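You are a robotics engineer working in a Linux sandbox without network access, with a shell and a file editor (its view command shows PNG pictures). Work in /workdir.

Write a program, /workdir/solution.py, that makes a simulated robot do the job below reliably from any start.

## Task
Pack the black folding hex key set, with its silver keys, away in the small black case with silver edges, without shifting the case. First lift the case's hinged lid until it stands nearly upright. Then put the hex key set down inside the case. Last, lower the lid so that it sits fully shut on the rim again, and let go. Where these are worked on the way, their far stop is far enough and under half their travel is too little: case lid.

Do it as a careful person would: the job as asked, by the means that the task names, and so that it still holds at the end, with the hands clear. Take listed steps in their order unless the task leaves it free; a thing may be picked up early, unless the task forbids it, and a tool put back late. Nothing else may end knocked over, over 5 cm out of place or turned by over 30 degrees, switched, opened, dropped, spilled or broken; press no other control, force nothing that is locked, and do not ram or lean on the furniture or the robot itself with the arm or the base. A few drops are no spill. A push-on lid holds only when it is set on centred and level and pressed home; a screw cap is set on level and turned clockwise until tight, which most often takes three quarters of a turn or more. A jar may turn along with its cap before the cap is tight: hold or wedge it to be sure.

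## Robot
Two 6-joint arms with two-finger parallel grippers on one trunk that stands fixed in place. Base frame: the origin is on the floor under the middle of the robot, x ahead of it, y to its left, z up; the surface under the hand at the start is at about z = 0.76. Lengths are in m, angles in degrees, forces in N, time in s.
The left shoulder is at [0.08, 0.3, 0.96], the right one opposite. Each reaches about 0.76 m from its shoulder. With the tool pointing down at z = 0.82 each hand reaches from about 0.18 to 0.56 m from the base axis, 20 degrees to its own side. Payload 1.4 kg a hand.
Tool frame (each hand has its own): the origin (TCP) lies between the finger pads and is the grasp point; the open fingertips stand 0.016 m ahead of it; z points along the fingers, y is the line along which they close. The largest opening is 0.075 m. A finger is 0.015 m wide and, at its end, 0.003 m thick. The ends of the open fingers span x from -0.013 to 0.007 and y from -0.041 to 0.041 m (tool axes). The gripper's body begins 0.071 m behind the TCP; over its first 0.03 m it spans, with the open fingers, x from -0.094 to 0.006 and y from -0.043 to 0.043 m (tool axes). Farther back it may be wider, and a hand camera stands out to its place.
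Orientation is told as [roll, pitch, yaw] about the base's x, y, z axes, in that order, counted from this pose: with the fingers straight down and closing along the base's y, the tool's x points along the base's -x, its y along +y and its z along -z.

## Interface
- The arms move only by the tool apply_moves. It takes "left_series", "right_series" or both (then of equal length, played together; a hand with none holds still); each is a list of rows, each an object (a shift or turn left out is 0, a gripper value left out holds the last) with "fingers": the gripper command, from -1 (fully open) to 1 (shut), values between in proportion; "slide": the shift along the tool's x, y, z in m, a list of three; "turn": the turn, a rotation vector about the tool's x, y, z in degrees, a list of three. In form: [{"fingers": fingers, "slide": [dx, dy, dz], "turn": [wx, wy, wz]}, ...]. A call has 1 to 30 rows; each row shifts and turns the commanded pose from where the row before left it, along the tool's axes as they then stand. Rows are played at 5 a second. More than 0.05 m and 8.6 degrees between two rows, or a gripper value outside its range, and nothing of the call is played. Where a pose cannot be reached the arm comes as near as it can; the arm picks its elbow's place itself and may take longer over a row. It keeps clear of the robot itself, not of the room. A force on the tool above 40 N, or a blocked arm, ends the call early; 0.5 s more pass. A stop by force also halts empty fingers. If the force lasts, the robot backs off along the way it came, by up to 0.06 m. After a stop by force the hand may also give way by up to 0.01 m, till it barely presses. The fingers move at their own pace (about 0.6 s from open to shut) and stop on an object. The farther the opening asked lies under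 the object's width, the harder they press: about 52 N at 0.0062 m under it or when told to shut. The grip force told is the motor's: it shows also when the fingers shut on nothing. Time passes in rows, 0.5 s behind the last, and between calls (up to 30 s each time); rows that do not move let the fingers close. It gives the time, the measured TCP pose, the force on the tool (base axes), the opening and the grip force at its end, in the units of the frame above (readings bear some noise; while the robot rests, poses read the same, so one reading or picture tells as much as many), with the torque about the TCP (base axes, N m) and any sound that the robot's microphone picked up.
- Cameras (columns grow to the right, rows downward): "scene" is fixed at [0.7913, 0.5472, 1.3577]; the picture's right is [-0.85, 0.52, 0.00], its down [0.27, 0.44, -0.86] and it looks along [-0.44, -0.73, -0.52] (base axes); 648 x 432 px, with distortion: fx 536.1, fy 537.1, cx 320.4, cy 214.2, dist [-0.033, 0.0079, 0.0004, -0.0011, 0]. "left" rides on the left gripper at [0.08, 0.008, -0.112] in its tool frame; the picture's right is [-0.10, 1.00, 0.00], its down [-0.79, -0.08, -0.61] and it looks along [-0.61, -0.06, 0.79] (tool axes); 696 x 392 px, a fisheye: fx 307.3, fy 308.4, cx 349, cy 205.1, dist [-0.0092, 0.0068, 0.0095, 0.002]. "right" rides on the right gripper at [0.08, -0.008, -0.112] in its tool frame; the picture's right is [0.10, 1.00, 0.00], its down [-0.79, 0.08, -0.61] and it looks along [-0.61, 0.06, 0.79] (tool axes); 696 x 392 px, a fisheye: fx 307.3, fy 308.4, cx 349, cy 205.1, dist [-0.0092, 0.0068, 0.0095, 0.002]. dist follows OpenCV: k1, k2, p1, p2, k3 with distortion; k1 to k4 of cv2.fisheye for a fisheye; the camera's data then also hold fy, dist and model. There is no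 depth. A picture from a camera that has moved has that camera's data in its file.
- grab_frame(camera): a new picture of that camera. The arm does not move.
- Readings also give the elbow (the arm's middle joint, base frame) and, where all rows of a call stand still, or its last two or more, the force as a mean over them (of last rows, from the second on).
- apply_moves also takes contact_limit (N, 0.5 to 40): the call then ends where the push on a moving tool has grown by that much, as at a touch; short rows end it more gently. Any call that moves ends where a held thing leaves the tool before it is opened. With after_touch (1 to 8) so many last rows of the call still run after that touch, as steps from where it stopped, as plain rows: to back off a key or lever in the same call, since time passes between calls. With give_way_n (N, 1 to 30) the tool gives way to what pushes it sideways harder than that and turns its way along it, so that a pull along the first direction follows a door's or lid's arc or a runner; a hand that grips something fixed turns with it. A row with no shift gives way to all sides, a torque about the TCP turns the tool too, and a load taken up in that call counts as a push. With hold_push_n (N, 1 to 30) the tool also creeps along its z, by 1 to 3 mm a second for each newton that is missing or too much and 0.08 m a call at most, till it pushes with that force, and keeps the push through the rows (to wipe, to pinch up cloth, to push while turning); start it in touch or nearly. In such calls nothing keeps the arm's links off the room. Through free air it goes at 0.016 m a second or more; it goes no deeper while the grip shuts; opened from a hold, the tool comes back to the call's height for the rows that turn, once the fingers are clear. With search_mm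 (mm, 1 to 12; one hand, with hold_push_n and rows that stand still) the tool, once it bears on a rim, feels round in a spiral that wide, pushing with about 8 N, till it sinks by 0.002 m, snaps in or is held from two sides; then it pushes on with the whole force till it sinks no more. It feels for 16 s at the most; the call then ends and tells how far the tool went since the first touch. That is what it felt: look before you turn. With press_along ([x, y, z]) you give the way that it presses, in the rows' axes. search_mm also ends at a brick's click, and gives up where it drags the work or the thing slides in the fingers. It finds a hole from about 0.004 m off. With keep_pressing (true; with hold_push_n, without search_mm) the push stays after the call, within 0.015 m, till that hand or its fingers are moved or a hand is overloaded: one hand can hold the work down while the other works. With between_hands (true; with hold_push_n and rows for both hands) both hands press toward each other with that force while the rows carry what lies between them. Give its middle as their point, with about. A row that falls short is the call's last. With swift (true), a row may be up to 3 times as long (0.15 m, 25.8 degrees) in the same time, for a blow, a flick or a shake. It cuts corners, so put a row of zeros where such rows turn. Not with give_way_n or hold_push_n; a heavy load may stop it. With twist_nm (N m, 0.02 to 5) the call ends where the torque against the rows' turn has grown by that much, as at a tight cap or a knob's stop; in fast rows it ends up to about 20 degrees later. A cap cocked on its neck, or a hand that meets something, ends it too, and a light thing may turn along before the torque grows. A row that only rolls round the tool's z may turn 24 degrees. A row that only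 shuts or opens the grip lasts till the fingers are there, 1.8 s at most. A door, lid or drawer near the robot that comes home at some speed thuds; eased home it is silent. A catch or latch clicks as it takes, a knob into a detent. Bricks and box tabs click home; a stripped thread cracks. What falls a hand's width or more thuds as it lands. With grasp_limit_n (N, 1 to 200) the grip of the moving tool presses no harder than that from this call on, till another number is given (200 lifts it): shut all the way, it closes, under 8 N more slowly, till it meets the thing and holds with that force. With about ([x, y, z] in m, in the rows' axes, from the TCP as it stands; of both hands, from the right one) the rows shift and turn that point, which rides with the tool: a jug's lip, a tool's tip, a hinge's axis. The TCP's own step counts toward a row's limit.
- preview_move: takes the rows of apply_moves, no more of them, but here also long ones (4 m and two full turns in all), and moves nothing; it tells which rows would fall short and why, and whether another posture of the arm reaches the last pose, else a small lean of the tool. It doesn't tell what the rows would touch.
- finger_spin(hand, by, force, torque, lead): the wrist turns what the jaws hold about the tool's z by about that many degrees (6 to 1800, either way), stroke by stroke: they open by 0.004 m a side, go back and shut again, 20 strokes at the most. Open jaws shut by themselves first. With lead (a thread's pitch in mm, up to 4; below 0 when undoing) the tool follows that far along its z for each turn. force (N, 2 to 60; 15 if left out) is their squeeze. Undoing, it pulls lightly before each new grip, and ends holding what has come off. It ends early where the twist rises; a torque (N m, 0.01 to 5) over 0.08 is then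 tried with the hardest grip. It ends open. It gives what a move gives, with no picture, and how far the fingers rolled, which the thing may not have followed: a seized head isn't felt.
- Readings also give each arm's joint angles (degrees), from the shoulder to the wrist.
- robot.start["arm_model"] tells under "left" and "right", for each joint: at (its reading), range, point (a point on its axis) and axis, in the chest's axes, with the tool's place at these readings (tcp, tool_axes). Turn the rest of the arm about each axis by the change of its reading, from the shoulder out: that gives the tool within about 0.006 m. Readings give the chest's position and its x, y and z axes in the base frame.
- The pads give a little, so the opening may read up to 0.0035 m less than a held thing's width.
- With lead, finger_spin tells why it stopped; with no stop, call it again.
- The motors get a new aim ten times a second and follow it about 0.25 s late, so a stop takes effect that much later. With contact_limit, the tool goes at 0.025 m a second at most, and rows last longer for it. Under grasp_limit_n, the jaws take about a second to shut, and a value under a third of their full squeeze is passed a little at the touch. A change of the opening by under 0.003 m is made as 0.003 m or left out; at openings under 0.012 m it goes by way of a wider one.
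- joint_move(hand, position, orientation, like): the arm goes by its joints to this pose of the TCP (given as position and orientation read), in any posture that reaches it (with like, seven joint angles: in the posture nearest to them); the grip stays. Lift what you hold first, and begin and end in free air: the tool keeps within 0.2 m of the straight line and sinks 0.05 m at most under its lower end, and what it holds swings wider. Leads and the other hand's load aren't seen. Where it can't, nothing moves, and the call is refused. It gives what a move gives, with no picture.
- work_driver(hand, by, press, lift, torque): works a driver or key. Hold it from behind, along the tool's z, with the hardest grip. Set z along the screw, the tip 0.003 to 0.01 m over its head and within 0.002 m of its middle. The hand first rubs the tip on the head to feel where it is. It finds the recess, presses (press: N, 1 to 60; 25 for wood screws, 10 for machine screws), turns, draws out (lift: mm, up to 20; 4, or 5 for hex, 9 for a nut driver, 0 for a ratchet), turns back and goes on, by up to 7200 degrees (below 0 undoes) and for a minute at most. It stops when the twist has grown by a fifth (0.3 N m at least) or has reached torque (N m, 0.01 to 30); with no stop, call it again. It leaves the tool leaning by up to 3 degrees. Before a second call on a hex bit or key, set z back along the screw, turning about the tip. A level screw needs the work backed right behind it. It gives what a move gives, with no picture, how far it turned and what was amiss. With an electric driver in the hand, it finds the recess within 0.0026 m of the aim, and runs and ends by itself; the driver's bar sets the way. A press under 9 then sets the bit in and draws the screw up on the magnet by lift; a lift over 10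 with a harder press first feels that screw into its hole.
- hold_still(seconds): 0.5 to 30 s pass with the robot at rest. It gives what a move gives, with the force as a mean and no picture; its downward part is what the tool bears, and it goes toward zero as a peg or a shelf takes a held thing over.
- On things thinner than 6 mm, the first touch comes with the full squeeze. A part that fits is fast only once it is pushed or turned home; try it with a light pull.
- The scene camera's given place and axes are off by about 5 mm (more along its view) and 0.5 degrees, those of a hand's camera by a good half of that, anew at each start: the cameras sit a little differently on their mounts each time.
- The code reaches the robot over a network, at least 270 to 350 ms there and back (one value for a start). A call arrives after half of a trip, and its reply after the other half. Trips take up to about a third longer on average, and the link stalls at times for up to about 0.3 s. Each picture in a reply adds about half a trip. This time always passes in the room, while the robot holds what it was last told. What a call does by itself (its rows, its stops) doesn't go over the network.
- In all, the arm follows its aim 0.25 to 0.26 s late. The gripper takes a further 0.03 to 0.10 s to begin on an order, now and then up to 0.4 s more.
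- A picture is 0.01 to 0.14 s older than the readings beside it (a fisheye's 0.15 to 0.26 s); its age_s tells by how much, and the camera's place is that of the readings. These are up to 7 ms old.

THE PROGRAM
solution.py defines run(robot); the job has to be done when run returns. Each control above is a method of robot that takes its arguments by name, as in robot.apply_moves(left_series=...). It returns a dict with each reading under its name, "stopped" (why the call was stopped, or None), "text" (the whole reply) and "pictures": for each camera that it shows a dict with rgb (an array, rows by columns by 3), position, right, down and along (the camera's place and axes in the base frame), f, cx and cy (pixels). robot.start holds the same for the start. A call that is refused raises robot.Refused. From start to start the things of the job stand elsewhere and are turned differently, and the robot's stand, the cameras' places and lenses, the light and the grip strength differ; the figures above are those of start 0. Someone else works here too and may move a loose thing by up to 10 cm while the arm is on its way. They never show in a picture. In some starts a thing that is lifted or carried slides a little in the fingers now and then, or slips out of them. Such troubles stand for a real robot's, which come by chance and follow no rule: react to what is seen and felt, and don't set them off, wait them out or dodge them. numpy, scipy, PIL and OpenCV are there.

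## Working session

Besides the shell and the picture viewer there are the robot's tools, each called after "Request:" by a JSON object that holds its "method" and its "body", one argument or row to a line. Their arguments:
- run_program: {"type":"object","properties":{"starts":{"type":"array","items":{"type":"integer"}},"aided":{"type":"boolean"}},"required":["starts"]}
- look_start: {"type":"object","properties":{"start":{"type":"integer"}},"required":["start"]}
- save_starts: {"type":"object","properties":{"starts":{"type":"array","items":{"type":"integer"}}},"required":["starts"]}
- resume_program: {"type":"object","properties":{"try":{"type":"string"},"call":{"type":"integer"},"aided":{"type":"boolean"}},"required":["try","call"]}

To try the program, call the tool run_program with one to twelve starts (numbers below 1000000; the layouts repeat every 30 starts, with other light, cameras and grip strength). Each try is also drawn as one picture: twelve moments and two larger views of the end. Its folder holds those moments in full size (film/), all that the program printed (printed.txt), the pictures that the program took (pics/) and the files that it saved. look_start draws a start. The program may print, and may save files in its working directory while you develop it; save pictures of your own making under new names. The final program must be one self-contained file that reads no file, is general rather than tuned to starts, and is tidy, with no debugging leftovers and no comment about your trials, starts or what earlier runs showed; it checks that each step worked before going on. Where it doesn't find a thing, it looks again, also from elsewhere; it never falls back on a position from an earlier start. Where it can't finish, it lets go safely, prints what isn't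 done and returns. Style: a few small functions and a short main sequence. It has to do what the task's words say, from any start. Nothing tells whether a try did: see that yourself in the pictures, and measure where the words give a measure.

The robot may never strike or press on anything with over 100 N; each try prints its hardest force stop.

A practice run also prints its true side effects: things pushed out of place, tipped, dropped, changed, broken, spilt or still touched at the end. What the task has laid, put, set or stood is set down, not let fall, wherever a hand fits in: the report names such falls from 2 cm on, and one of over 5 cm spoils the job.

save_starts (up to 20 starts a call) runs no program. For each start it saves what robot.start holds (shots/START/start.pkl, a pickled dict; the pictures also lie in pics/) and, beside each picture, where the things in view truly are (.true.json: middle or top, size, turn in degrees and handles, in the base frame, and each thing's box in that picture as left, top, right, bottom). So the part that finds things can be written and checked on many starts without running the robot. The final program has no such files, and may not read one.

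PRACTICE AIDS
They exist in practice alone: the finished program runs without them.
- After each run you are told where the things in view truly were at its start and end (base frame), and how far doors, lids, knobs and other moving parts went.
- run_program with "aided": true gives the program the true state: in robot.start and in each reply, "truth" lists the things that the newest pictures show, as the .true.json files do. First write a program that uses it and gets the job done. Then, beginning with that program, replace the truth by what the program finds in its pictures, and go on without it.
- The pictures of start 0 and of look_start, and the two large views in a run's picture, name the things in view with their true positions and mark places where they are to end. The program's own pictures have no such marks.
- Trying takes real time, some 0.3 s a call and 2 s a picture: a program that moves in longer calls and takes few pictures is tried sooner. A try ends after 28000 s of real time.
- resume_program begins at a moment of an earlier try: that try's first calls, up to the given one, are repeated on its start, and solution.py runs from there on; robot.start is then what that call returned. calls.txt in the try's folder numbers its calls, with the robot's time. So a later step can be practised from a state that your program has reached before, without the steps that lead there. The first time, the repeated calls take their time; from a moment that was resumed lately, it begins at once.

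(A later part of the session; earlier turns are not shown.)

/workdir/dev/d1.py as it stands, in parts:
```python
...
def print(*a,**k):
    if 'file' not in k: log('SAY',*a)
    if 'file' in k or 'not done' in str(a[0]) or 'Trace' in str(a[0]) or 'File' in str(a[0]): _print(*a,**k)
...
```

```bash
cd /workdir; grep -v 'WATCH\|travel' runs/045_start301/log.txt | sed -n '1,48p' | cut -c1-150; echo; grep -v 'WATCH\|  move' runs/045_start303/log.txt | sed -n '/^\[8[0-9]\]/,/^\[19[0-9]\]/p' | cut -c1-165 | head -60
```

```text
[3] search case 0 q0.77 [379.0 -174.1 759.9 136.1 -0.1 0.1 -0.0 0.0]
[4] search hex key set 0 q0.84 [463.0 -83.5 760.0 235.0 0.0 -0.0 -0.0 0.0]
[8] r hex  12 out of view lid -0 case [0.0 0.0 0.0] y0 hex [5.7 -125.9 10.0] y100 t0
[10] search hex key set 0 q0.58 [803.9 77.5 760.0 306.9 0.6 0.5 -0.6 0.0]
[12] search hex key set 0 q0.67 [462.9 -83.6 759.9 235.1 0.0 -0.0 -0.0 0.0]
[16] search hex key set 0 q0.60 [451.6 -55.8 759.6 236.6 1.4 2.2 0.2 0.0]
[16] SAY finding the things: the hex key set was not where it had been
[21] r hex  12 out of view lid -0 case [0.0 0.0 0.0] y0 hex [5.7 -125.9 10.0] y100 t0
[23] search hex key set 0 q0.41 [662.7 -96.6 760.0 167.9 0.2 0.3 -0.1 0.0]
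[26] search hex key set 0 q0.53 [463.0 -83.5 760.0 235.0 0.0 -0.0 -0.0 0.0]
[30] search hex key set 0 q0.49 [750.1 168.1 760.0 412.3 -0.1 0.3 -0.6 0.0]
[35] search hex key set 0 q0.56 [788.8 72.9 760.0 290.3 -1.0 -0.0 0.5 0.0]
[40] search hex key set 0 q0.51 [445.0 -70.2 759.8 240.8 1.7 -0.3 -0.2 0.0]
[45] search hex key set 0 q0.54 [811.9 121.6 760.0 408.2 -0.0 0.2 -0.0 0.0]
[50] search hex key set 0 q0.50 [799.7 187.2 760.0 228.1 -0.1 0.0 -0.1 0.0]
[55] search hex key set 0 q0.50 [806.0 74.9 759.9 306.8 -0.4 0.4 0.4 0.0]
[60] search hex key set 0 q0.52 [799.6 180.2 760.0 228.8 0.3 -0.1 0.1 0.0]
[60] SAY finding the things: the hex key set was not where it had been
[64] l hex  12 q0.13 [9.4 29.1 0.0 0.3 -0.4 -0.6 2.6 0.0] a0.0 lid -0 case [0.0 0.0 0.0] y0 hex [5.7 -125.9 10.0] y100 t0
[66] search hex key set 0 q0.33 [820.9 167.3 759.9 225.7 -0.3 0.7 -0.0 0.0]
[68] search hex key set 0 q0.54 [462.9 -83.7 759.9 235.0 0.0 -0.0 -0.0 0.0]
[72] search hex key set 0 q0.50 [745.1 164.9 760.0 52.1 -0.1 0.1 -0.4 0.0]
[77] search hex key set 0 q0.47 [824.3 -330.3 760.0 261.6 0.2 0.2 0.1 0.0]
[82] search hex key set 0 q0.49 [444.8 -69.8 759.8 240.6 1.5 -0.2 -0.2 0.0]
[87] search hex key set 0 q0.51 [811.6 121.1 760.0 226.9 -0.1 -0.1 0.2 0.0]
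[92] search hex key set 0 q0.48 [482.9 -197.5 760.0 136.9 -0.6 -0.3 -0.1 0.0]
[97] search hex key set 0 q0.51 [833.1 152.9 760.0 226.9 0.1 -0.3 0.1 0.0]
[102] search hex key set 0 q0.53 [802.1 180.2 760.0 228.3 0.1 0.1 0.1 0.0]
[107] search hex key set 0 q0.49 [820.9 122.4 760.0 400.9 -0.0 0.1 0.3 0.0]
[107] SAY finding the things: the hex key set was not where it had been
[111] r hex  12 q0.67 [-6.8 5.1 -0.4 0.0 -0.3 -0.4 -0.5 0.0] a0.0 lid -0 case [0.0 0.0 0.0] y0 hex [5.7 -125.9 10.0] y100 t0
[113] plan pinch right 1.5 47.300000000000004 [-0.0 -23.1 0.0 0.1 1.0 0.0]
[113] r grip 0.075 {} -> 0.0749 lid -0 case [0.0 0.0 0.0] y0 hex [5.7 -125.9 10.0] y100 t0
[117] r case 12 q0.87 [-2.9 5.1 1.2 0.2 -1.0 -1.6 -0.8 0.0] a0.0 lid -0 case [0.0 0.0 0.0] y0 hex [5.7 -125.9 10.0] y100 t0
[118] r grip 0.034 {} -> 0.0339 lid -0 case [0.0 0.0 0.0] y0 hex [5.7 -125.9 10.0] y100 t0
[121]   move [-0.4 -0.6 -0.8] 33.9 [-0.7 -1.5 2.5] lid -0 case [0.0 0.0 0.0] y0 hex [5.7 -125.9 10.0] y100 t0
[123] r case 3 q0.80 [2.0 -2.6 0.6 0.1 -0.2 -0.1 0.1 0.0] a0.0 lid -0 case [0.0 0.0 0.0] y0 hex [5.7 -125.9 10.0] y100 t0
[124]   move [-1.1 0.5 -0.4] 33.9 [0.6 2.1 2.0] lid -0 case [0.0 0.0 0.0] y0 hex [5.7 -125.9 10.0] y100 t0
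[126] r case 3 q0.80 [0.6 -1.3 0.7 -0.1 0.0 -0.0 -0.1 0.0] a0.0 lid -0 case [0.0 0.0 0.0] y0 hex [5.7 -125.9 10.0] y100 t0
[127]   move [0.3 0.2 0.7] 33.9 [-0.4 0.2 1.9] lid -0 case [0.0 0.0 0.0] y0 hex [5.7 -125.9 10.0] y100 t0
[128]   move [0.8 0.9 0.0] 33.9 [0.2 1.0 2.0] lid -0 case [0.0 0.0 0.0] y0 hex [5.7 -125.9 10.0] y100 t0
[129] r grip 0 {'force': 4.5} -> 0.0199 lid -0 case [0.0 0.0 0.0] y0 hex [5.7 -125.9 10.0] y100 t0
[130]   move [1.9 1.0 -2.2] 19.9 [5.2 1.0 -2.3] lid 5 case [-0.7 0.7 0.0] y0 hex [6.4 -126.6 10.0] y100 t0
[131]   move [1.3 0.5 -1.7] 19.9 [2.2 1.6 -2.2] lid 9 case [-0.7 0.7 0.0] y0 hex [6.4 -126.6 10.0] y100 t0
[132]   move [0.5 0.1 0.1] 19.9 [4.3 2.3 -2.3] lid 16 case [-0.7 0.7 0.0] y0 hex [6.4 -126.6 10.0] y100 t0
[133]   move [-0.1 -0.2 -0.9] 19.9 [-0.2 1.3 -3.2] lid 21 case [-0.7 0.7 0.0] y0 hex [6.4 -126.6 10.0] y100 t0
[134]   move [-1.6 -1.8 0.9] 19.5 [-1.0 1.7 -1.6] lid 29 case [-0.7 0.7 0.0] y0 hex [6.4 -126.6 10.0] y100 t0
[135]   move [-0.7 -0.2 -0.7] 19.9 [4.5 1.8 -0.8] lid 35 case [-0.7 0.7 0.0] y0 hex [6.4 -126.6 10.0] y100 t0

[81] r hex  3 q0.76 [-0.2 0.4 0.4 0.0 -0.0 0.1 -0.0 0.0] a0.0 lid 85 case [-0.0 -2.0 0.0] y2 hex [-2.5 -215.0 10.0] y136 t0
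[85] r hex  3 q0.70 [0.4 0.5 1.0 0.0 0.1 -0.0 0.0 0.0] a0.0 lid 85 case [-0.0 -2.0 0.0] y2 hex [-2.5 -215.0 10.0] y136 t0
[87] r grip 0 {} -> 0.0307 lid 85 case [-0.0 -2.0 0.0] y2 hex [-2.5 -215.0 11.0] y136 t3
[92] r load q0.64 [-0.3 -0.5 -1.7 -0.1 2.8 -0.4]  lid 85 case [-0.0 -2.0 0.0] y2 hex [-0.4 -213.1 59.0] y136 t3
[92] placing [176.4 -26.5 -12.5 -1.5 2.5] low 28 mid [-1.5 2.5 59.8]
[95] STOP stopped (right hand): the held thing left the tool; the commanded pose is now the measured one
[95] SAY putting the hex key set in: stopped (right hand): the held thing left the tool; the commanded pose is now the measured one
[98] search hex key set 0 q0.62 [639.2 -215.4 760.0 -36.6 -0.0 -0.0 0.1 0.0]
[98] search hex key set 90 q0.41 [645.1 -211.6 760.0 335.2 -0.0 0.0 -0.0 90.0]
[98] search hex key set -90 q0.53 [638.9 -208.2 760.0 152.2 0.0 0.0 -0.0 -90.0]
[98] search hex key set 180 q0.62 [640.8 -216.1 760.0 146.8 0.0 0.0 -0.0 180.0]
[100] l travel [-45  -5  95  45   0   0] [0.0 -0.7 0.8 -0.6 -0.2 -0.1] 
[102] search hex key set 0 q0.46 [313.8 -404.3 760.0 222.7 0.2 -0.3 -0.4 0.0]
[102] search hex key set 90 q0.27 [565.0 274.6 760.0 401.9 -0.4 0.6 -0.1 90.0]
[102] search hex key set -90 q0.26 [305.7 -396.9 760.0 219.8 -0.2 0.6 0.1 -90.0]
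[102] search hex key set 180 q0.40 [574.9 287.3 760.0 402.3 0.3 -0.3 0.1 180.0]
[105] r travel [45 -5 95 45  0  0] [-0.1 -0.3 0.3 -0.1 -0.1 -0.3] 
[107] search hex key set 0 q0.47 [658.2 -208.4 760.0 313.5 -0.2 0.2 0.1 0.0]
[107] search hex key set 90 q0.44 [625.3 -211.4 760.0 333.7 0.1 0.0 0.1 90.0]
[107] search hex key set -90 q0.45 [646.2 -219.3 760.0 513.4 0.6 1.0 0.3 -90.0]
[107] search hex key set 180 q0.67 [646.0 -216.8 759.9 334.0 -0.3 0.3 0.0 180.0]
[107] pickplan right 17.2 [-9.5 -21.0 0.9 12.2 0.0 179.5 11.1 161.2 -0.9 4.0]
[109] regrasp 10.8 right [15.3 -34.2 0.3 9.4 11.8 -250.0 66.2 89.1]
[110] r grip 0.075 {} -> 0.0749 lid 86 case [-0.0 -1.0 0.0] y4 hex [123.1 68.6 13.0] y61 t167
[112] r travel [-1.0 54.0 33.0 58.0 11.0 57.0] [0.1 -0.6 -0.0 0.2 -0.3 -0.2] 
[114] r hex  12 q0.56 [-2.6 -3.2 -0.2 0.2 -0.1 0.0 0.0 0.0] a180.0 lid 86 case [-0.0 -1.0 0.0] y4 hex [123.1 68.6 13.0] y61 t167
[114] pickplan right 16.1 [-9.1 -21.0 0.1 11.5 0.0 8.0 20.8 -162.0 6.5 -0.5]
[115] r grip 0.04541368861173962 {} -> 0.0458 lid 86 case [-0.0 -1.0 0.0] y4 hex [123.1 68.6 13.0] y61 t167
[118] r travel [7.0 51.0 42.0 52.0 -2.0 37.0] [-0.1 -0.7 0.9 0.1 0.4 0.3] 
[120] r hex  3 q0.49 [0.9 -0.6 -0.1 0.0 -0.0 -0.0 -0.0 0.0] a180.0 lid 86 case [-0.0 -1.0 0.0] y4 hex [123.1 68.6 13.0] y61 t167
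[123] r hex  3 q0.47 [-0.1 -0.4 -0.2 0.0 -0.0 -0.0 0.0 0.0] a180.0 lid 86 case [-0.0 -1.0 0.0] y4 hex [123.1 68.6 13.0] y61 t167
[123] SAY putting the hex key set in: the hex key set was not clearly seen from close by
[124] pickplan right 17.7 [-10.1 -19.4 0.7 13.0 0.0 182.5 -3.9 164.6 8.5 0.3]
[127] regrasp 10.5 right [13.5 -32.9 0.4 8.7 10.8 -250.0 96.8 87.1]
[128] r grip 0.075 {} -> 0.0749 lid 86 case [-0.0 -1.0 0.0] y4 hex [123.1 68.6 13.0] y61 t167
[130] r travel [-1.0 48.0 44.0 50.0 16.0 19.0] [0.1 -0.7 1.2 -0.5 -0.2 -0.2] 
[132] r hex  12 q0.58 [1.6 2.0 -1.0 0.1 -0.2 0.1 0.0 0.0] a180.0 lid 86 case [-0.0 -1.0 0.0] y4 hex [123.1 68.6 13.0] y61 t167
[133] r grip 0.056242277570328784 {} -> 0.0557 lid 86 case [-0.0 -1.0 0.0] y4 hex [123.1 68.6 13.0] y61 t167
[136] r travel [8.0 41.0 62.0 32.0 -5.0 27.0] [-0.1 1.1 -0.3 0.2 0.4 -0.2] 
[138] r hex  3 q0.49 [1.7 -0.8 -0.6 0.1 -0.1 -0.1 0.0 0.0] a180.0 lid 86 case [-0.0 -1.0 0.0] y4 hex [123.1 68.6 13.0] y61 t167
[142] r hex  3 q0.42 [-2.0 0.1 1.3 -0.1 0.2 0.0 -0.0 0.0] a180.0 lid 86 case [-0.0 -1.0 0.0] y4 hex [123.1 68.6 13.0] y61 t167
[146] r hex  3 q0.45 [-2.8 2.9 1.8 -0.1 0.3 -0.1 -0.1 0.0] a180.0 lid 86 case [-0.0 -1.0 0.0] y4 hex [123.1 68.6 13.0] y61 t167
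[148] r grip 0 {} -> 0.0307 lid 86 case [-0.0 -1.0 0.0] y4 hex [124.0 67.5 13.0] y69 t172
[154] r travel [17.0 24.0 100.0 32.0 31.0 -64.0] [0.1 -0.7 1.0 0.2 -0.5 0.4] OUT 0
[157] r grip 0.05 {} -> 0.0502 lid 86 case [-0.0 -1.0 0.0] y4 hex [22.1 -171.0 10.0] y172 t179
[160] search hex key set 0 q0.73 [393.1 -135.6 760.0 85.6 -0.0 0.0 0.0 0.0]
[160] search hex key set 90 q0.45 [399.3 -115.2 760.0 265.6 -0.0 -0.0 0.0 90.0]
[160] search hex key set -90 q0.46 [398.2 -117.6 760.0 87.8 0.0 0.0 -0.0 -90.0]
[160] search hex key set 180 q0.89 [391.6 -137.6 759.9 85.7 0.1 -0.0 0.0 180.0]
[160] pickplan right 6.5 [36.6 -1.8 0.4 -3.6 0.0 178.8 -35.2 166.5 -3.3 3.3]
[161] r grip 0.075 {} -> 0.0749 lid 86 case [-0.0 -1.0 0.0] y4 hex [22.1 -171.0 10.0] y172 t179
[163] r travel [31.0 28.0 77.0 61.0 2.0 -49.0] [0.0 -0.5 0.6 -0.3 -0.4 0.2] 
[165] r hex  12 q0.65 [3.2 6.3 -0.1 0.4 -0.1 0.2 0.2 0.0] a180.0 lid 86 case [-0.0 -1.0 0.0] y4 hex [22.1 -171.0 10.0] y172 t179
[165] pickplan right 7.0 [32.7 4.4 0.4 2.0 0.0 176.2 -48.3 167.2 6.5 -1.1]
[166] r grip 0.04918472538459083 {} -> 0.049 lid 86 case [-0.0 -1.0 0.0] y4 hex [22.1 -171.0 10.0] y172 t179
[168] r travel [36.0 45.0 63.0 64.0 -2.0 -48.0] [-0.1 -0.8 0.9 -0.5 0.5 -0.3] 
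[170] r hex  3 q0.66 [-2.8 -0.9 0.1 0.1 -0.1 -0.2 -0.1 0.0] a180.0 lid 86 case [-0.0 -1.0 0.0] y4 hex [22.1 -171.0 10.0] y172 t179
[174] r hex  3 q0.60 [-0.1 0.2 0.7 0.1 -0.0 0.1 0.1 0.0] a180.0 lid 86 case [-0.0 -1.0 0.0] y4 hex [22.1 -171.0 10.0] y172 t179
[178] r hex  3 q0.64 [-0.3 0.5 0.8 -0.1 -0.0 0.1 -0.0 0.0] a180.0 lid 86 case [-0.0 -1.0 0.0] y4 hex [22.1 -171.0 10.0] y172 t179
[180] r grip 0 {} -> 0.0304 lid 86 case [-0.0 -1.0 0.0] y4 hex [22.1 -172.0 10.0] y173 t179
```

```bash
cd /workdir; grep 'travel' runs/045_start301/log.txt | head -3; ls runs/045_start301/pics | head -12; python3 - <<'EOF'
import cv2,glob,numpy as np
fs=sorted(glob.glob('/workdir/runs/045_start301/pics/*right.png'))
print(fs[:8])
ims=[cv2.imread(f) for f in fs[:2]]
cv2.imwrite('/workdir/viz/a.png',np.hstack(ims))
EOF
```

```text
[6] r travel [27.0 -0.0 106.0 29.0 4.0 -7.0] [-0.1 -0.4 0.6 0.3 -0.3 0.4] 
[14] l travel [-45  -5  95  45   0   0] [0.2 -0.5 0.8 -0.6 0.1 0.4] 
[19] r travel [29.0 19.0 90.0 31.0 4.0 -14.0] [-0.1 -0.5 0.7 0.2 -0.1 0.2] 
000_left.json
000_left.png
000_right.json
000_right.png
000_scene.json
000_scene.png
003_scene.json
003_scene.png
004_scene.json
004_scene.png
005_scene.json
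005_scene.png
['/workdir/runs/045_start301/pics/000_right.png', '/workdir/runs/045_start301/pics/009_right.png', '/workdir/runs/045_start301/pics/011_right.png', '/workdir/runs/045_start301/pics/026_right.png', '/workdir/runs/045_start301/pics/028_right.png', '/workdir/runs/045_start301/pics/044_right.png', '/workdir/runs/045_start301/pics/058_right.png', '/workdir/runs/045_start301/pics/071_right.png']
```

View /workdir/viz/a.png

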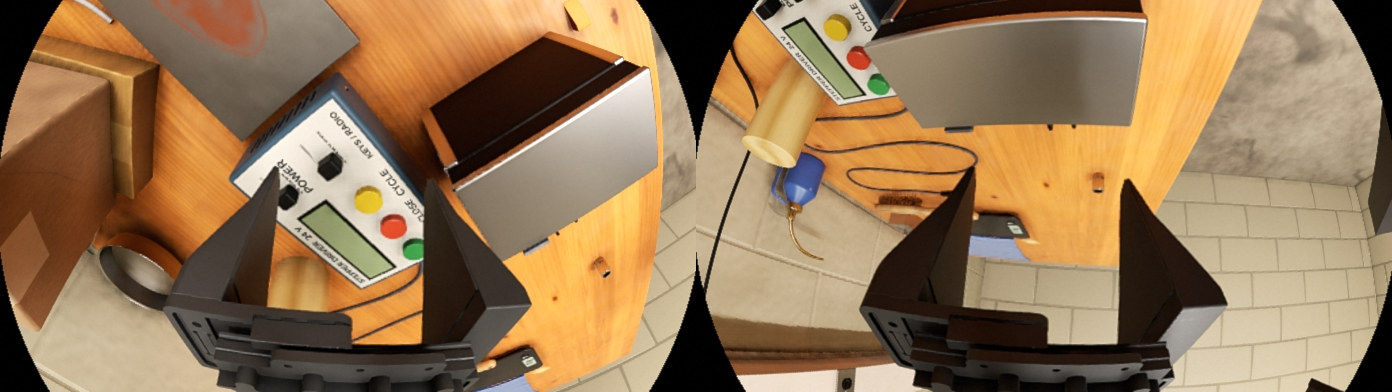

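```bash
cd /workdir; ls; ls dev; wc -l dev/p*.py; cat dev/p3.py
```

```text
__pycache__
dev
pics
runs
shots
solution.py
start0
viz
arm.py
build.py
chk.py
common.py
d1.py
d2.py
dbg.py
dims0.pkl
dims1.pkl
drop.py
drops1.pkl
drops2.pkl
e.py
e1.py
e2.py
e3.py
e4.py
e5.py
find.py
fing.pkl
fing2.pkl
jl.py
jl2.py
kin.py
lay.py
lg.sh
lib0.py
models.py
mont.py
old
ov.py
p1.py
p2.py
p3.py
p4.py
ref.pkl
rs.py
sb.py
scenes.json
sl.py
sub.py
t1.pkl
t1.py
t10.py
t11.py
t12.py
t13.py
t14.py
t15.py
t16.py
t17.py
t18.py
t19.py
t2.py
t20.py
t21.py
t22.py
t23.py
t24.py
t25.py
t26.py
t27.py
t28.py
t29.py
t3.py
t30.py
t31.py
t32.py
t33.py
t34.py
t35.py
t36.py
t37.py
t38.py
t39.py
t4.py
t40.py
t41.py
t42.py
t43.py
t44.py
t45.py
t46.py
t47.py
t48.py
t49.py
t5.py
t50.py
t51.py
t52.py
t53.py
t54.py
t55.py
t56.py
t57.py
t58.py
t59.py
t6.py
t60.py
t61.py
t62.py
t63.py
t64.py
t65.py
t66.py
t67.py
t7.py
t70.py
t71.py
t72.py
t73.py
t74.py
t75.py
t76.py
t77.py
t78.py
t79.py
t79b.py
t8.py
t80.py
t81.py
t82.py
t9.py
tiles.py
vis.py
vw.py
x1.py
x2.py
x3.py
x4.py
x5.py
  341 dev/p1.py
  238 dev/p2.py
  334 dev/p3.py
  343 dev/p4.py
 1256 total
# ---------------------------------------------------------------- plans

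OPEN, SHUT = 86.0, -3.0
PINCH_GAP, PICK_GAP, RELEASE_GAP = 0.034, 0.05, 0.039
RAISED = shift(0.04 * Z)
GRASPS = np.array([[-0.037, -55, -1, -22, -25], [0.037, 55, 1, 22, 25]])
PLACINGS = np.array([[-90, -50, -180, -0.03, -0.02], [270, 50, 180, 0.03, 0.02]])
NO_PLAN = 10
PINCH_FORCE = 4.5  # light enough for the tab to turn between the fingers


def clearance(case, points, angle):
    """How far points are from the case and its lid; negative inside them."""
    gaps = []
    for T, low, high in ((case.pose, 0, RIM), (case.pose @ hinged(angle), RIM, LID_TOP)):
        back = inv(T @ shift((low + high) / 2 * Z))[:3]
        d = np.abs(back[:, :3] @ points.reshape(-1, 3).T + back[:, 3:]) - np.c_[[*HALF, (high - low) / 2]]
        gaps.append(np.sqrt((over(d) ** 2).sum(0)) + np.minimum(d.max(0), 0))
    return np.minimum(*gaps).reshape(points.shape[:-1])


def lift_needed(case, points, margin, outside):
    """How far points, in the open case's frame, must be raised to be reached straight from above with this margin."""
    u, v = np.abs(points[..., 0]) - HALF[0], points[..., 1]
    wall = np.maximum(u, np.abs(v) - HALF[1])
    level = np.where(wall < -0.004 - margin, FLOOR, np.where(wall < 0.002 + margin, RIM + margin, outside))
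    lid = (u < 0.002 + margin) & (v > HINGE[1] - 0.08 * np.cos(np.radians(case.angle)) - margin) & (v < 0.06 + margin)
    return (np.where(lid, 0.172 + margin, level) - points[..., 2]).max(-1)


def over_case(case, points, margin):
    return (np.abs(place(inv(case.pose), points)[..., :2]) < HALF + margin).all(-1)


def stand_gap(points):
    return np.maximum(points[..., 0] - 0.185, points[..., 2] - 0.895)


def room(case, points):
    """How far points are from each of the things that a travelling hand must keep clear of."""
    return np.stack([clearance(case, points, case.angle), points[..., 2] - CLUTTER, stand_gap(points), SIDES - np.abs(points[..., 1])])


def lowness(points):
    """A cost for hand points that come down among the other things on the top, or near the robot's stand."""
    lowest = points[..., 2].min(-1)
    return sunk(lowest) + 2000 * over(TABLE + 0.02 - lowest) + 2000 * over(0.025 - stand_gap(points).min(-1))


def pointing(hand, target, heading, pitch, roll):
    """Tool axes for a heading that is counted from the line from the arm's base to the target."""
    way = target - hand.root
    return rot(Z, np.degrees(np.arctan2(way[1], way[0])) + heading) @ rot(Y, 90 + pitch) @ rot(Z, roll)


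def plan_path(hand, goal, case, top):
    """Joint angles that lead to the goal through free air: at either end the arm is raised as little as will do. A load stays low over the top."""
    lifts = grid(*[(0, 5, 10, 16, 25, 38)] * 2, (0, 0.7, 1.2, -0.5))
    up = np.outer(lifts[:, 2], [0, 0, 1, 0, 0, 0]) - [0, 1, 0, 0, 0, 0]
    corners = [hand.read + 0 * up, hand.read + lifts[:, :1] * up, goal + lifts[:, 1:2] * up, goal + 0 * up]
    paths = np.concatenate([np.linspace(a, b, n, axis=1) for a, b, n in zip(corners, corners[1:], (12, 30, 12))], 1)
    at = place(hand.pose(paths), hand.points())
    free = room(case, at)
    wanted = np.minimum(*(free[:, :, [i]] + 0.5 * norm(at - at[:, [i]], axis=-1) for i in (0, -1))).clip(max=0.04)
    tight = [2000, 1000, 500, 500] @ over(wanted - free - 0.002).max((2, 3))
    astray = 0 if hand.load is None else 150 * top.outside(at[:, :, -1]).mean(1) + 50 * at[:, :, -1, 2].max(1)
    best = (tight + astray + 5 * strain(paths[:, 11:-11]).max(1) + lifts[:, :2].sum(1) / 8).argmin()
    return [corner[best] for corner, lift in zip(corners[1:3], lifts[best]) if lift] + [goal]


class Top:
    """The bench top as a picture shows it: where its wood is bare, but for the hex key set, and where it ends."""
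    CELLS = grid(np.arange(200) * 0.004, np.arange(200) * 0.004 - 0.4, [TABLE])

    def __init__(self, pic, keys):
        red, warm = pic.planes
        plain = cv2.erode(red, np.ones((2, 2))) > 0.72 * cv2.medianBlur(red.astype(np.uint8), 21)
        bare = pic.shows(pic.wood * plain * (warm > 0.5 * np.quantile(warm, 0.97)), self.CELLS)
        own = pic.covered(self.CELLS, [(KEYS_MASK, keys.pose @ shift(0.005 * k)) for k in (X, -X, Y, -Y)])
        self.spaces = 0.004 * distance_transform_edt((bare | own).reshape(200, 200))
        inner = self.CELLS[self.spaces.ravel() > min(0.035, self.spaces.max() / 2)]
        self.edges = ConvexHull(np.r_[inner, [keys.place]][:, :2]).equations

    def space(self, points):
        """How far points are from anything but bare wood."""
        return map_coordinates(self.spaces, np.moveaxis((points - self.CELLS[0])[..., :2] / 0.004, -1, 0), order=1)

    def level(self, points):
        """How far above the top a hand must stay at these points."""
        return np.interp(self.space(points), [0.015, 0.035], [CLUTTER + 0.012 - TABLE, 0.04])

    def outside(self, points):
        """How far points are beyond the inner part of the top."""
        return over((points[..., :2] @ self.edges[:, :2].T + self.edges[:, 2]).max(-1) + 0.03)


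def plan_view(hand, thing, case, top, near):
    """Joint angles, close to those near, from which the hand's camera has the whole thing in view.

    An open lid is seen partly from its side, which tells its angle. What the hand holds is kept out of the way and over the top.
    """
    middle, points = thing.place + (thing.height + 0.0003 * thing.angle * (thing is case)) * Z, hand.points()
    best = 0.16 + thing.size * 0.75 + 0.0005 * thing.angle * (thing is case)

    def pose(x):
        R = pointing(hand, middle, *x[..., :3].T)
        sight = unit(np.sign(x[..., 4:]) * (hand.load is not None) * 0.55 * Y + [-0.29, 0, 0.96])
        return frame(R, middle - (R @ (hand.mount[:3, 3] + x[..., 3:4] * sight)[..., None])[..., 0])

    def cost(x):
        q, at = hand.joints(pose(x)), place(pose(x), points)
        sight = np.abs(unit((pose(x) @ hand.mount)[:, :3, 3] - middle) @ (case.pose @ hinged(case.angle))[:3, :3])
        poor = 15 * (x[:, 3] - best) + (over(55 - x[:, 1]) / 20) ** 2 + 15 * over(sight[:, 2] - 0.8 + 0.002 * case.angle) * (thing is case)
        if hand.load is not None:
            poor += 80 * top.outside((pose(x) @ hand.load)[:, :3, 3])
        elif thing is case and len(case.angles) > 1:
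            poor += 12 * over(0.5 - sight[:, 0])
        return strain(q) + 300 * over(0.04 - room(case, at).min((0, -1))) + poor + (norm(q - near, axis=1) / 70) ** 2

    return hand.joints(pose(cheapest(cost, [-60, 25, -100, best, -1], [60, 88, 100, best + 0.15, 1], 2000)[1]))


class LidWork:
    """A way to turn the lid: a point of the fingertips stays on a point of the lid, while the hand turns by a share of the lid's angle.

    The fingers pinch the tab by its sides, from the front or, to draw it, from behind the hinge; or, shut, they hook the tab
    from below, lift the lid's underside or push its top. The numbers are the hand's heading, pitch and roll, that share,
    which corner of the fingertips touches, and where along the lid or how far the fingers reach past the tab.
    """
    RANGES = {'pinch': ([-8, -30, 0, -0.5, -1, 0], [8, 88, 0, 1, 1, 0]),
              'draw': ([-8, -88, 0, -0.5, -1, 0], [8, -30, 0, 1, 1, 0.009]),
              'hook': ([-85, -5, -113, -0.3, -1, 0], [85, 60, 113, 0.7, 1, 0]),
              'lift': ([-85, -15, -113, -0.3, -1, -0.045], [85, 85, 113, 0.7, 1, 0.045]),
              'push': ([-85, 0, -113, -0.3, -1, -0.058], [85, 90, 113, 0.7, 1, 0.058])}
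    SPOTS = {'pinch': [-0.04, -0.04, 0.1105], 'draw': [-0.04, -0.04, 0.1105], 'hook': [-0.04, -0.04, 0.097],
             'lift': [0, -0.025, 0.088], 'push': [0, -0.024, 0.113]}
    OUTWARD = {'pinch': [0, -0.5, 0.7], 'hook': [0, -1, -0.2], 'lift': [0, -1, -0.3], 'push': [0, 0, 1.5]}

    def __init__(self, kind, hand, case, start, goal):
        self.kind, self.hand, self.case, self.start, self.goal = kind, hand, case, start, goal
        self.gap = PINCH_GAP if kind in ('pinch', 'draw') else 0
        self.cost, self.numbers = cheapest(self.costs, *self.RANGES[kind], 1000)
        self.numbers[4] = np.copysign(1, self.numbers[4])

    def adjust(self):
        """Fits the plan to the newest measure of the case."""
        self.start = self.case.angle
        self.cost, self.numbers = cheapest(self.costs, *around(self.numbers, *self.RANGES[self.kind]), 300)

    def contact(self, x):
        """The tool's axes at the start and the point of the fingertips."""
        if self.gap:
            R = rot(Z, self.case.yaw + x[..., 0]) @ rot(X, x[..., 1]) @ rot(Y, 180) @ rot(Z, np.where(x[..., 4] < 0, -90, 90))
            return R, [0.0045, 0, 0.013] - x[..., 5:] * Z
        return pointing(self.hand, self.case.place, *x[..., :3].T), np.where(x[..., 4:5] < 0, [-0.0055, 0, 0.0135], [0.0045, 0, 0.0135])

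    def pose(self, angle, away=0.0, x=None):
        """The tool's pose at an angle of the lid, drawn back from the contact by a distance.

        Pushing the lid toward the hinge would tip the light case: so a pinched tab is led a little outside its arc,
        and lifting fingers keep away from the upright lid's edge.
        """
        x = self.numbers if x is None else x
        (R, tip), lid = self.contact(x), self.case.pose @ hinged(angle)
        R = rot(-lid[:3, 0], x[..., 3] * (angle - self.start)) @ R
        slack = 0.0012 * min(abs(angle - self.start) / 6, 1) * (self.gap > 0 and angle > 15)
        inward = 0.008 * np.sin(np.radians(angle)) ** 2 * (self.kind == 'lift')
        spot = place(lid, self.SPOTS[self.kind] + x[..., 5:] * X * (self.gap == 0) + (inward - slack) * Y).reshape(x.shape[:-1] + (3,))
        back = unit(R @ [-1, 0, -0.3] if self.kind == 'draw' else lid[:3, :3] @ self.OUTWARD[self.kind] - R[..., 2])
        return frame(R, spot - (R @ tip[..., None])[..., 0] + away * back)

    def progress(self):
        """The lid's angle that goes with where the hand is."""
        angles = np.arange(-6, 95.0)
        return angles[np.argmin([norm((self.pose(a) - self.hand.pose())[:3, 3]) for a in angles])]

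    def costs(self, x):
        points, first, last = hand_points(self.gap), over(self.start), over(self.goal)
        wanted = np.minimum(0.12 * norm(points - self.contact(x)[1][..., None, :], axis=-1) - 0.004, 0.008)
        costs = []
        for angle, away in [(first, 0.04), (first, 0.02), (last, 0.035)] + [(a, 0) for a in np.linspace(first, last, 5)]:
            T = self.pose(angle, away, x)
            at, axes = place(T, points), (self.case.pose @ hinged(angle))[:3, :3].T @ T[:, :3, :3]
            clash = over(wanted - clearance(self.case, at, angle)).max(-1)
            costs.append(strain(self.hand.joints(T)) + lowness(at) + 2000 * clash + self.awkward(axes, x))
        turning = 2 * (1 - x[:, 3]) ** 2 if self.kind == 'draw' and self.start > 20 else 0.3 * x[:, 3] ** 2
        return np.max(costs, 0) + 0.5 * np.mean(costs, 0) + turning + 0.3 * (x[:, 5] / 0.05) ** 2

    def awkward(self, axes, x):
        """How badly the tool's axes, given in the lid's frame, suit the contact."""
        if self.gap:
            corner = unit(axes[:, :, 0] + axes[:, :, 2]) @ unit(Y - Z)
            cost = 1 + 1.2 * (1 - corner) ** 2 + 100 * over(0.1 - corner) + 0.5 * (x[:, 0] / 8) ** 2
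            if self.kind == 'draw':
                return cost + 20 * over(axes[:, 1, 2] - 0.1) + 100 * (0.009 - x[:, 5]) + (self.start > 20)
            return cost + 3 * (self.goal > 60) + (x[:, 0] / 3) ** 2
        if self.kind == 'hook':
            return 1.6 + 10 * over(-axes[:, 2, 2] - 0.1) ** 2 + 10 * over(-axes[:, 2, 0] - 0.1) ** 2 + 3 * over(0.6 - axes[:, 1, 2])
        return (4 if self.kind == 'lift' else 2) * over(0.6 - axes[:, 2, 2] * (1 if self.kind == 'lift' else -1)) ** 2


def plan_lid(hands, case, goal, tried):
    """The first stroke of the easiest way to turn the lid to the goal in one or two; ways tried again and again give place."""
    def strokes(start, end):
        suits = {'pinch': end > 20, 'draw': start < end, 'hook': start < end < 60, 'lift': 15 < start < end, 'push': end < start}
        return [LidWork(kind, hand, case, start, end) for kind in suits if suits[kind] for hand in hands]

    half = 0.55 * goal + 0.45 * case.angle
    rest = min(work.cost for work in strokes(half, goal)) + 0.5
    works = [work for work in strokes(case.angle, goal) + strokes(case.angle, half) if work.cost < 1.5 * NO_PLAN]
    return min(works, default=None, key=lambda work: work.cost + rest * (work.goal != goal) + over(tried.count((work.kind, work.hand)) - 1))


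def pick_gap(x):
    return PICK_GAP + 0.0009 * np.abs(x[..., 4]) - 0.0004 * np.abs(x[..., 3])


def grasp(x):
    """The tool as it holds the hex key set, its fingertips just clear of the top.

    The numbers are the place along the set, the tilt toward an end and which way round the hand is; then its lean to one
    side and its twist, which the set follows as the fingers shut.
    """
    R = rot(Y, 180 + x[..., 1]) @ rot(Z, np.where(x[..., 2] < 0, 180, 0))
    tilt, lean = np.radians(np.abs(x[..., 1:2])), np.radians(np.abs(x[..., 3:4]))
    height = 0.0012 + 0.009 * np.cos(tilt) + 0.008 * np.sin(tilt) + (pick_gap(x)[..., None] / 2 + 0.002) * np.sin(lean)
    return frame(R, x[..., :1] * X + height * Z - R @ [-0.001, 0, 0.007])


def pick_pose(lying, x):
    return lying @ about(rot(Z, x[..., 4]) @ rot(X, x[..., 3]), KEYS_MIDDLE + x[..., :1] * X) @ grasp(x)


def backed(T, height):
    """The tool drawn back along its fingers till it stands so much higher."""
    return T @ shift(height / T[..., 2, 2:3] * Z)


def held(roll, x):
    """The pose of the hex key set in the tool's frame, once the fingers have shut on it."""
    return inv(grasp(x)) @ rolled(roll)


def grasp_cost(x):
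    """A cost for grasps that are askew, and so may miss, or that bring the fingers or the gripper's body too near the top."""
    heights = place(pick_pose(np.eye(4), x), hand_points(pick_gap(x)))[..., 2]
    body, askew = heights[..., FINGER_POINTS:].min(-1), (x[..., 3] / 7) ** 2 + over(np.abs(x[..., 3]) - 12) + (x[..., 4] / 8) ** 2
    return 2000 * (over(-heights.min(-1)) + over(0.012 - body)) + 60 * over(0.035 - body) + askew + 0.3 * (x[..., 0] / 0.035) ** 2


def pick_cost(hand, case, lying, x, height=0.05):
    """A cost for the way down to a grasp from this height, and up again with the set, past the case."""
    T = pick_pose(lying, x)
    way = np.stack([backed(T, share * height) for share in (0, 0.5, 1)])
    at = place(way[::2], hand_points(pick_gap(x)))
    own = np.minimum(clearance(case, at, case.angle), stand_gap(at) - 0.008).min((0, -1))
    carried = clearance(case, place(way @ inv(T) @ lying, KEYS_POINTS), case.angle).min(-1)
    tight = over(np.maximum(0.012 - own, np.minimum(carried[0], 0.012) - carried.min(0)))
    q = hand.joints(way[::2])
    stretched = 5 * (over(26 - q[..., 2]) / 14) ** 2  # a stretched arm cannot be led finely
    return (strain(q) + np.minimum(stretched, 5)).max(0) + 500 * tight + 5000 * over(tight - 0.009)


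def plan_lift(hand, case, top):
    """Where to lift the set that has just been grasped: away from what is near, and over the inner part of the top."""
    now, points = hand.pose(), hand.points()

    def cost(x):
        way = shift(np.multiply.outer([0, 0.25, 0.6, 1], x)) @ now
        at = place(way, points)
        free = np.stack([clearance(case, at, case.angle), stand_gap(at), at[..., 2] - TABLE - top.level(at)]).min(-1)
        tight = [1500, 800, 300] @ over(np.minimum(free[:, :1], 0.02) - free).max(1) + 100 * over(0.03 - free[0, -1])
        return strain(hand.joints(way[-1])) + tight + 100 * top.outside((way[-1] @ hand.load)[:, :3, 3]) + 20 * norm(x, axis=1)

    return shift(cheapest(cost, [-0.07, -0.07, 0.05], [0.07, 0.07, 0.1], 1000)[1]) @ now


def placing(case, top, load, x):
    """The tool when the set is as deep in the case as it gets, the tool over the rim before that, and what it costs.

    The numbers are the set's heading, slope and roll, and where its middle is in the case. It must come to lie flat:
    so it is not left leaning on a wall, and neither the rim nor a finger that lies under it sends it tumbling.
    """
    lying = frame(rot(Z, x[:, 0]) @ rot(Y, x[:, 1]) @ rot(X, x[:, 2]), x[:, 3:5] @ [X, Y]) @ shift(-KEYS_MIDDLE)
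    T = lying @ inv(load)
    keys, own = place(lying, KEYS_POINTS), place(T, hand_points(RELEASE_GAP))
    alone = np.array([lift_needed(case, keys, margin, 0.2) for margin in (0.004, 0.008)])
    beside = top.level(place(case.pose, own))
    tight, easy = np.maximum(alone, [lift_needed(case, own, margin, beside) for margin in (0.003, 0.007)])
    lowest, askew = keys[np.arange(len(x)), keys[..., 2].argmin(1)], np.abs(np.sin(np.radians(x[:, 0])))
    fall, free_fall = tight - FLOOR - 0.01, tight + lowest[:, 2] - FLOOR
    space = HALF[0] - 0.004 + lowest[:, 0] * np.sign(lying[:, 0, 0] * x[:, 1])
    leaning = 200 * over(0.09 - space) + 8 * over(askew - 0.15) + 60 * over(askew - 0.33)
    tumbling = 5 * over(np.abs(T[:, 2, 1]) * np.hypot(x[:, 1], 20) + 110 * free_fall - 21)
    grazing = [200, 40] @ np.minimum(alone + lowest[:, 2] - FLOOR, 0.09) + 25 * np.minimum(easy - tight, 0.04)
    cost = 60 * fall + 40 * free_fall + 200 * over(fall - 0.04) + leaning + tumbling + grazing
    down, above = (case.pose @ shift(lift[:, None] * Z) @ T for lift in (tight, np.maximum(tight, RIM + 0.012 - lowest[:, 2])))
    return down, above, cost + 0.4 * (x[:, 2] / 90) ** 2 + lowness(place(down, hand_points(RELEASE_GAP)[FINGER_POINTS:]))


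def placing_cost(hand, case, top, load, x):
    down, above, cost = placing(case, top, load, x)
    return cost + np.maximum(strain(hand.joints(down)), strain(hand.joints(RAISED @ above)))


def best_hand(hands, cost, *bounds):
    """The least cost(hand, numbers), its numbers and its hand."""
    return min(((*cheapest(lambda x: cost(hand, x), *bounds), hand) for hand in hands), key=lambda plan: plan[0])


def plan_pick(hands, keys, case, top):
    """The cost, the numbers and the hand of the grasp from which the set can best be put into the case."""
    def cost(hand, x):
        return grasp_cost(x) + pick_cost(hand, case, keys.pose, x) + placing_cost(hand, case, top, held(keys.angle, x), x[:, 5:])

    return best_hand(hands, cost, *np.c_[GRASPS * [1, 1, 1, 1, 0], PLACINGS], 40000)


def plan_regrasp(hands, keys, case, top):
    """How to lay the set on a bare place from which it is best put into the case: the whole cost, the hand, the grasp and the place."""
    def lying(x):
        return frame(rot(Z, x[..., 7]), keys.place + x[..., 5:7] @ [X, Y])

    def packing(hand, x):
        return grasp_cost(x) + placing_cost(hand, case, top, held(keys.angle, x), x[:, 5:])

    def moving(hand, x):
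        free = top.space(place(lying(x), KEYS_POINTS)).min(-1)
        there = pick_cost(hand, case, lying(x), x[:, :5] * [1, 1, 1, 0, 0]) + pick_cost(second, case, lying(x), wanted)
        return grasp_cost(x) + pick_cost(hand, case, keys.pose, x) + there + 1000 * over(0.04 - free) + 30 * over(0.07 - free) + 5 * norm(x[:, 5:7], axis=1)

    last_cost, wanted, second = best_hand(hands, packing, *np.c_[GRASPS * [1, 0.8, 1, 0, 0], PLACINGS], 40000)
    first_cost, x, first = best_hand(hands, moving, *np.c_[GRASPS, np.outer([-1, 1], [0.25, 0.4, 180])], 30000)
    return first_cost + last_cost, first, x, lying(x)
```

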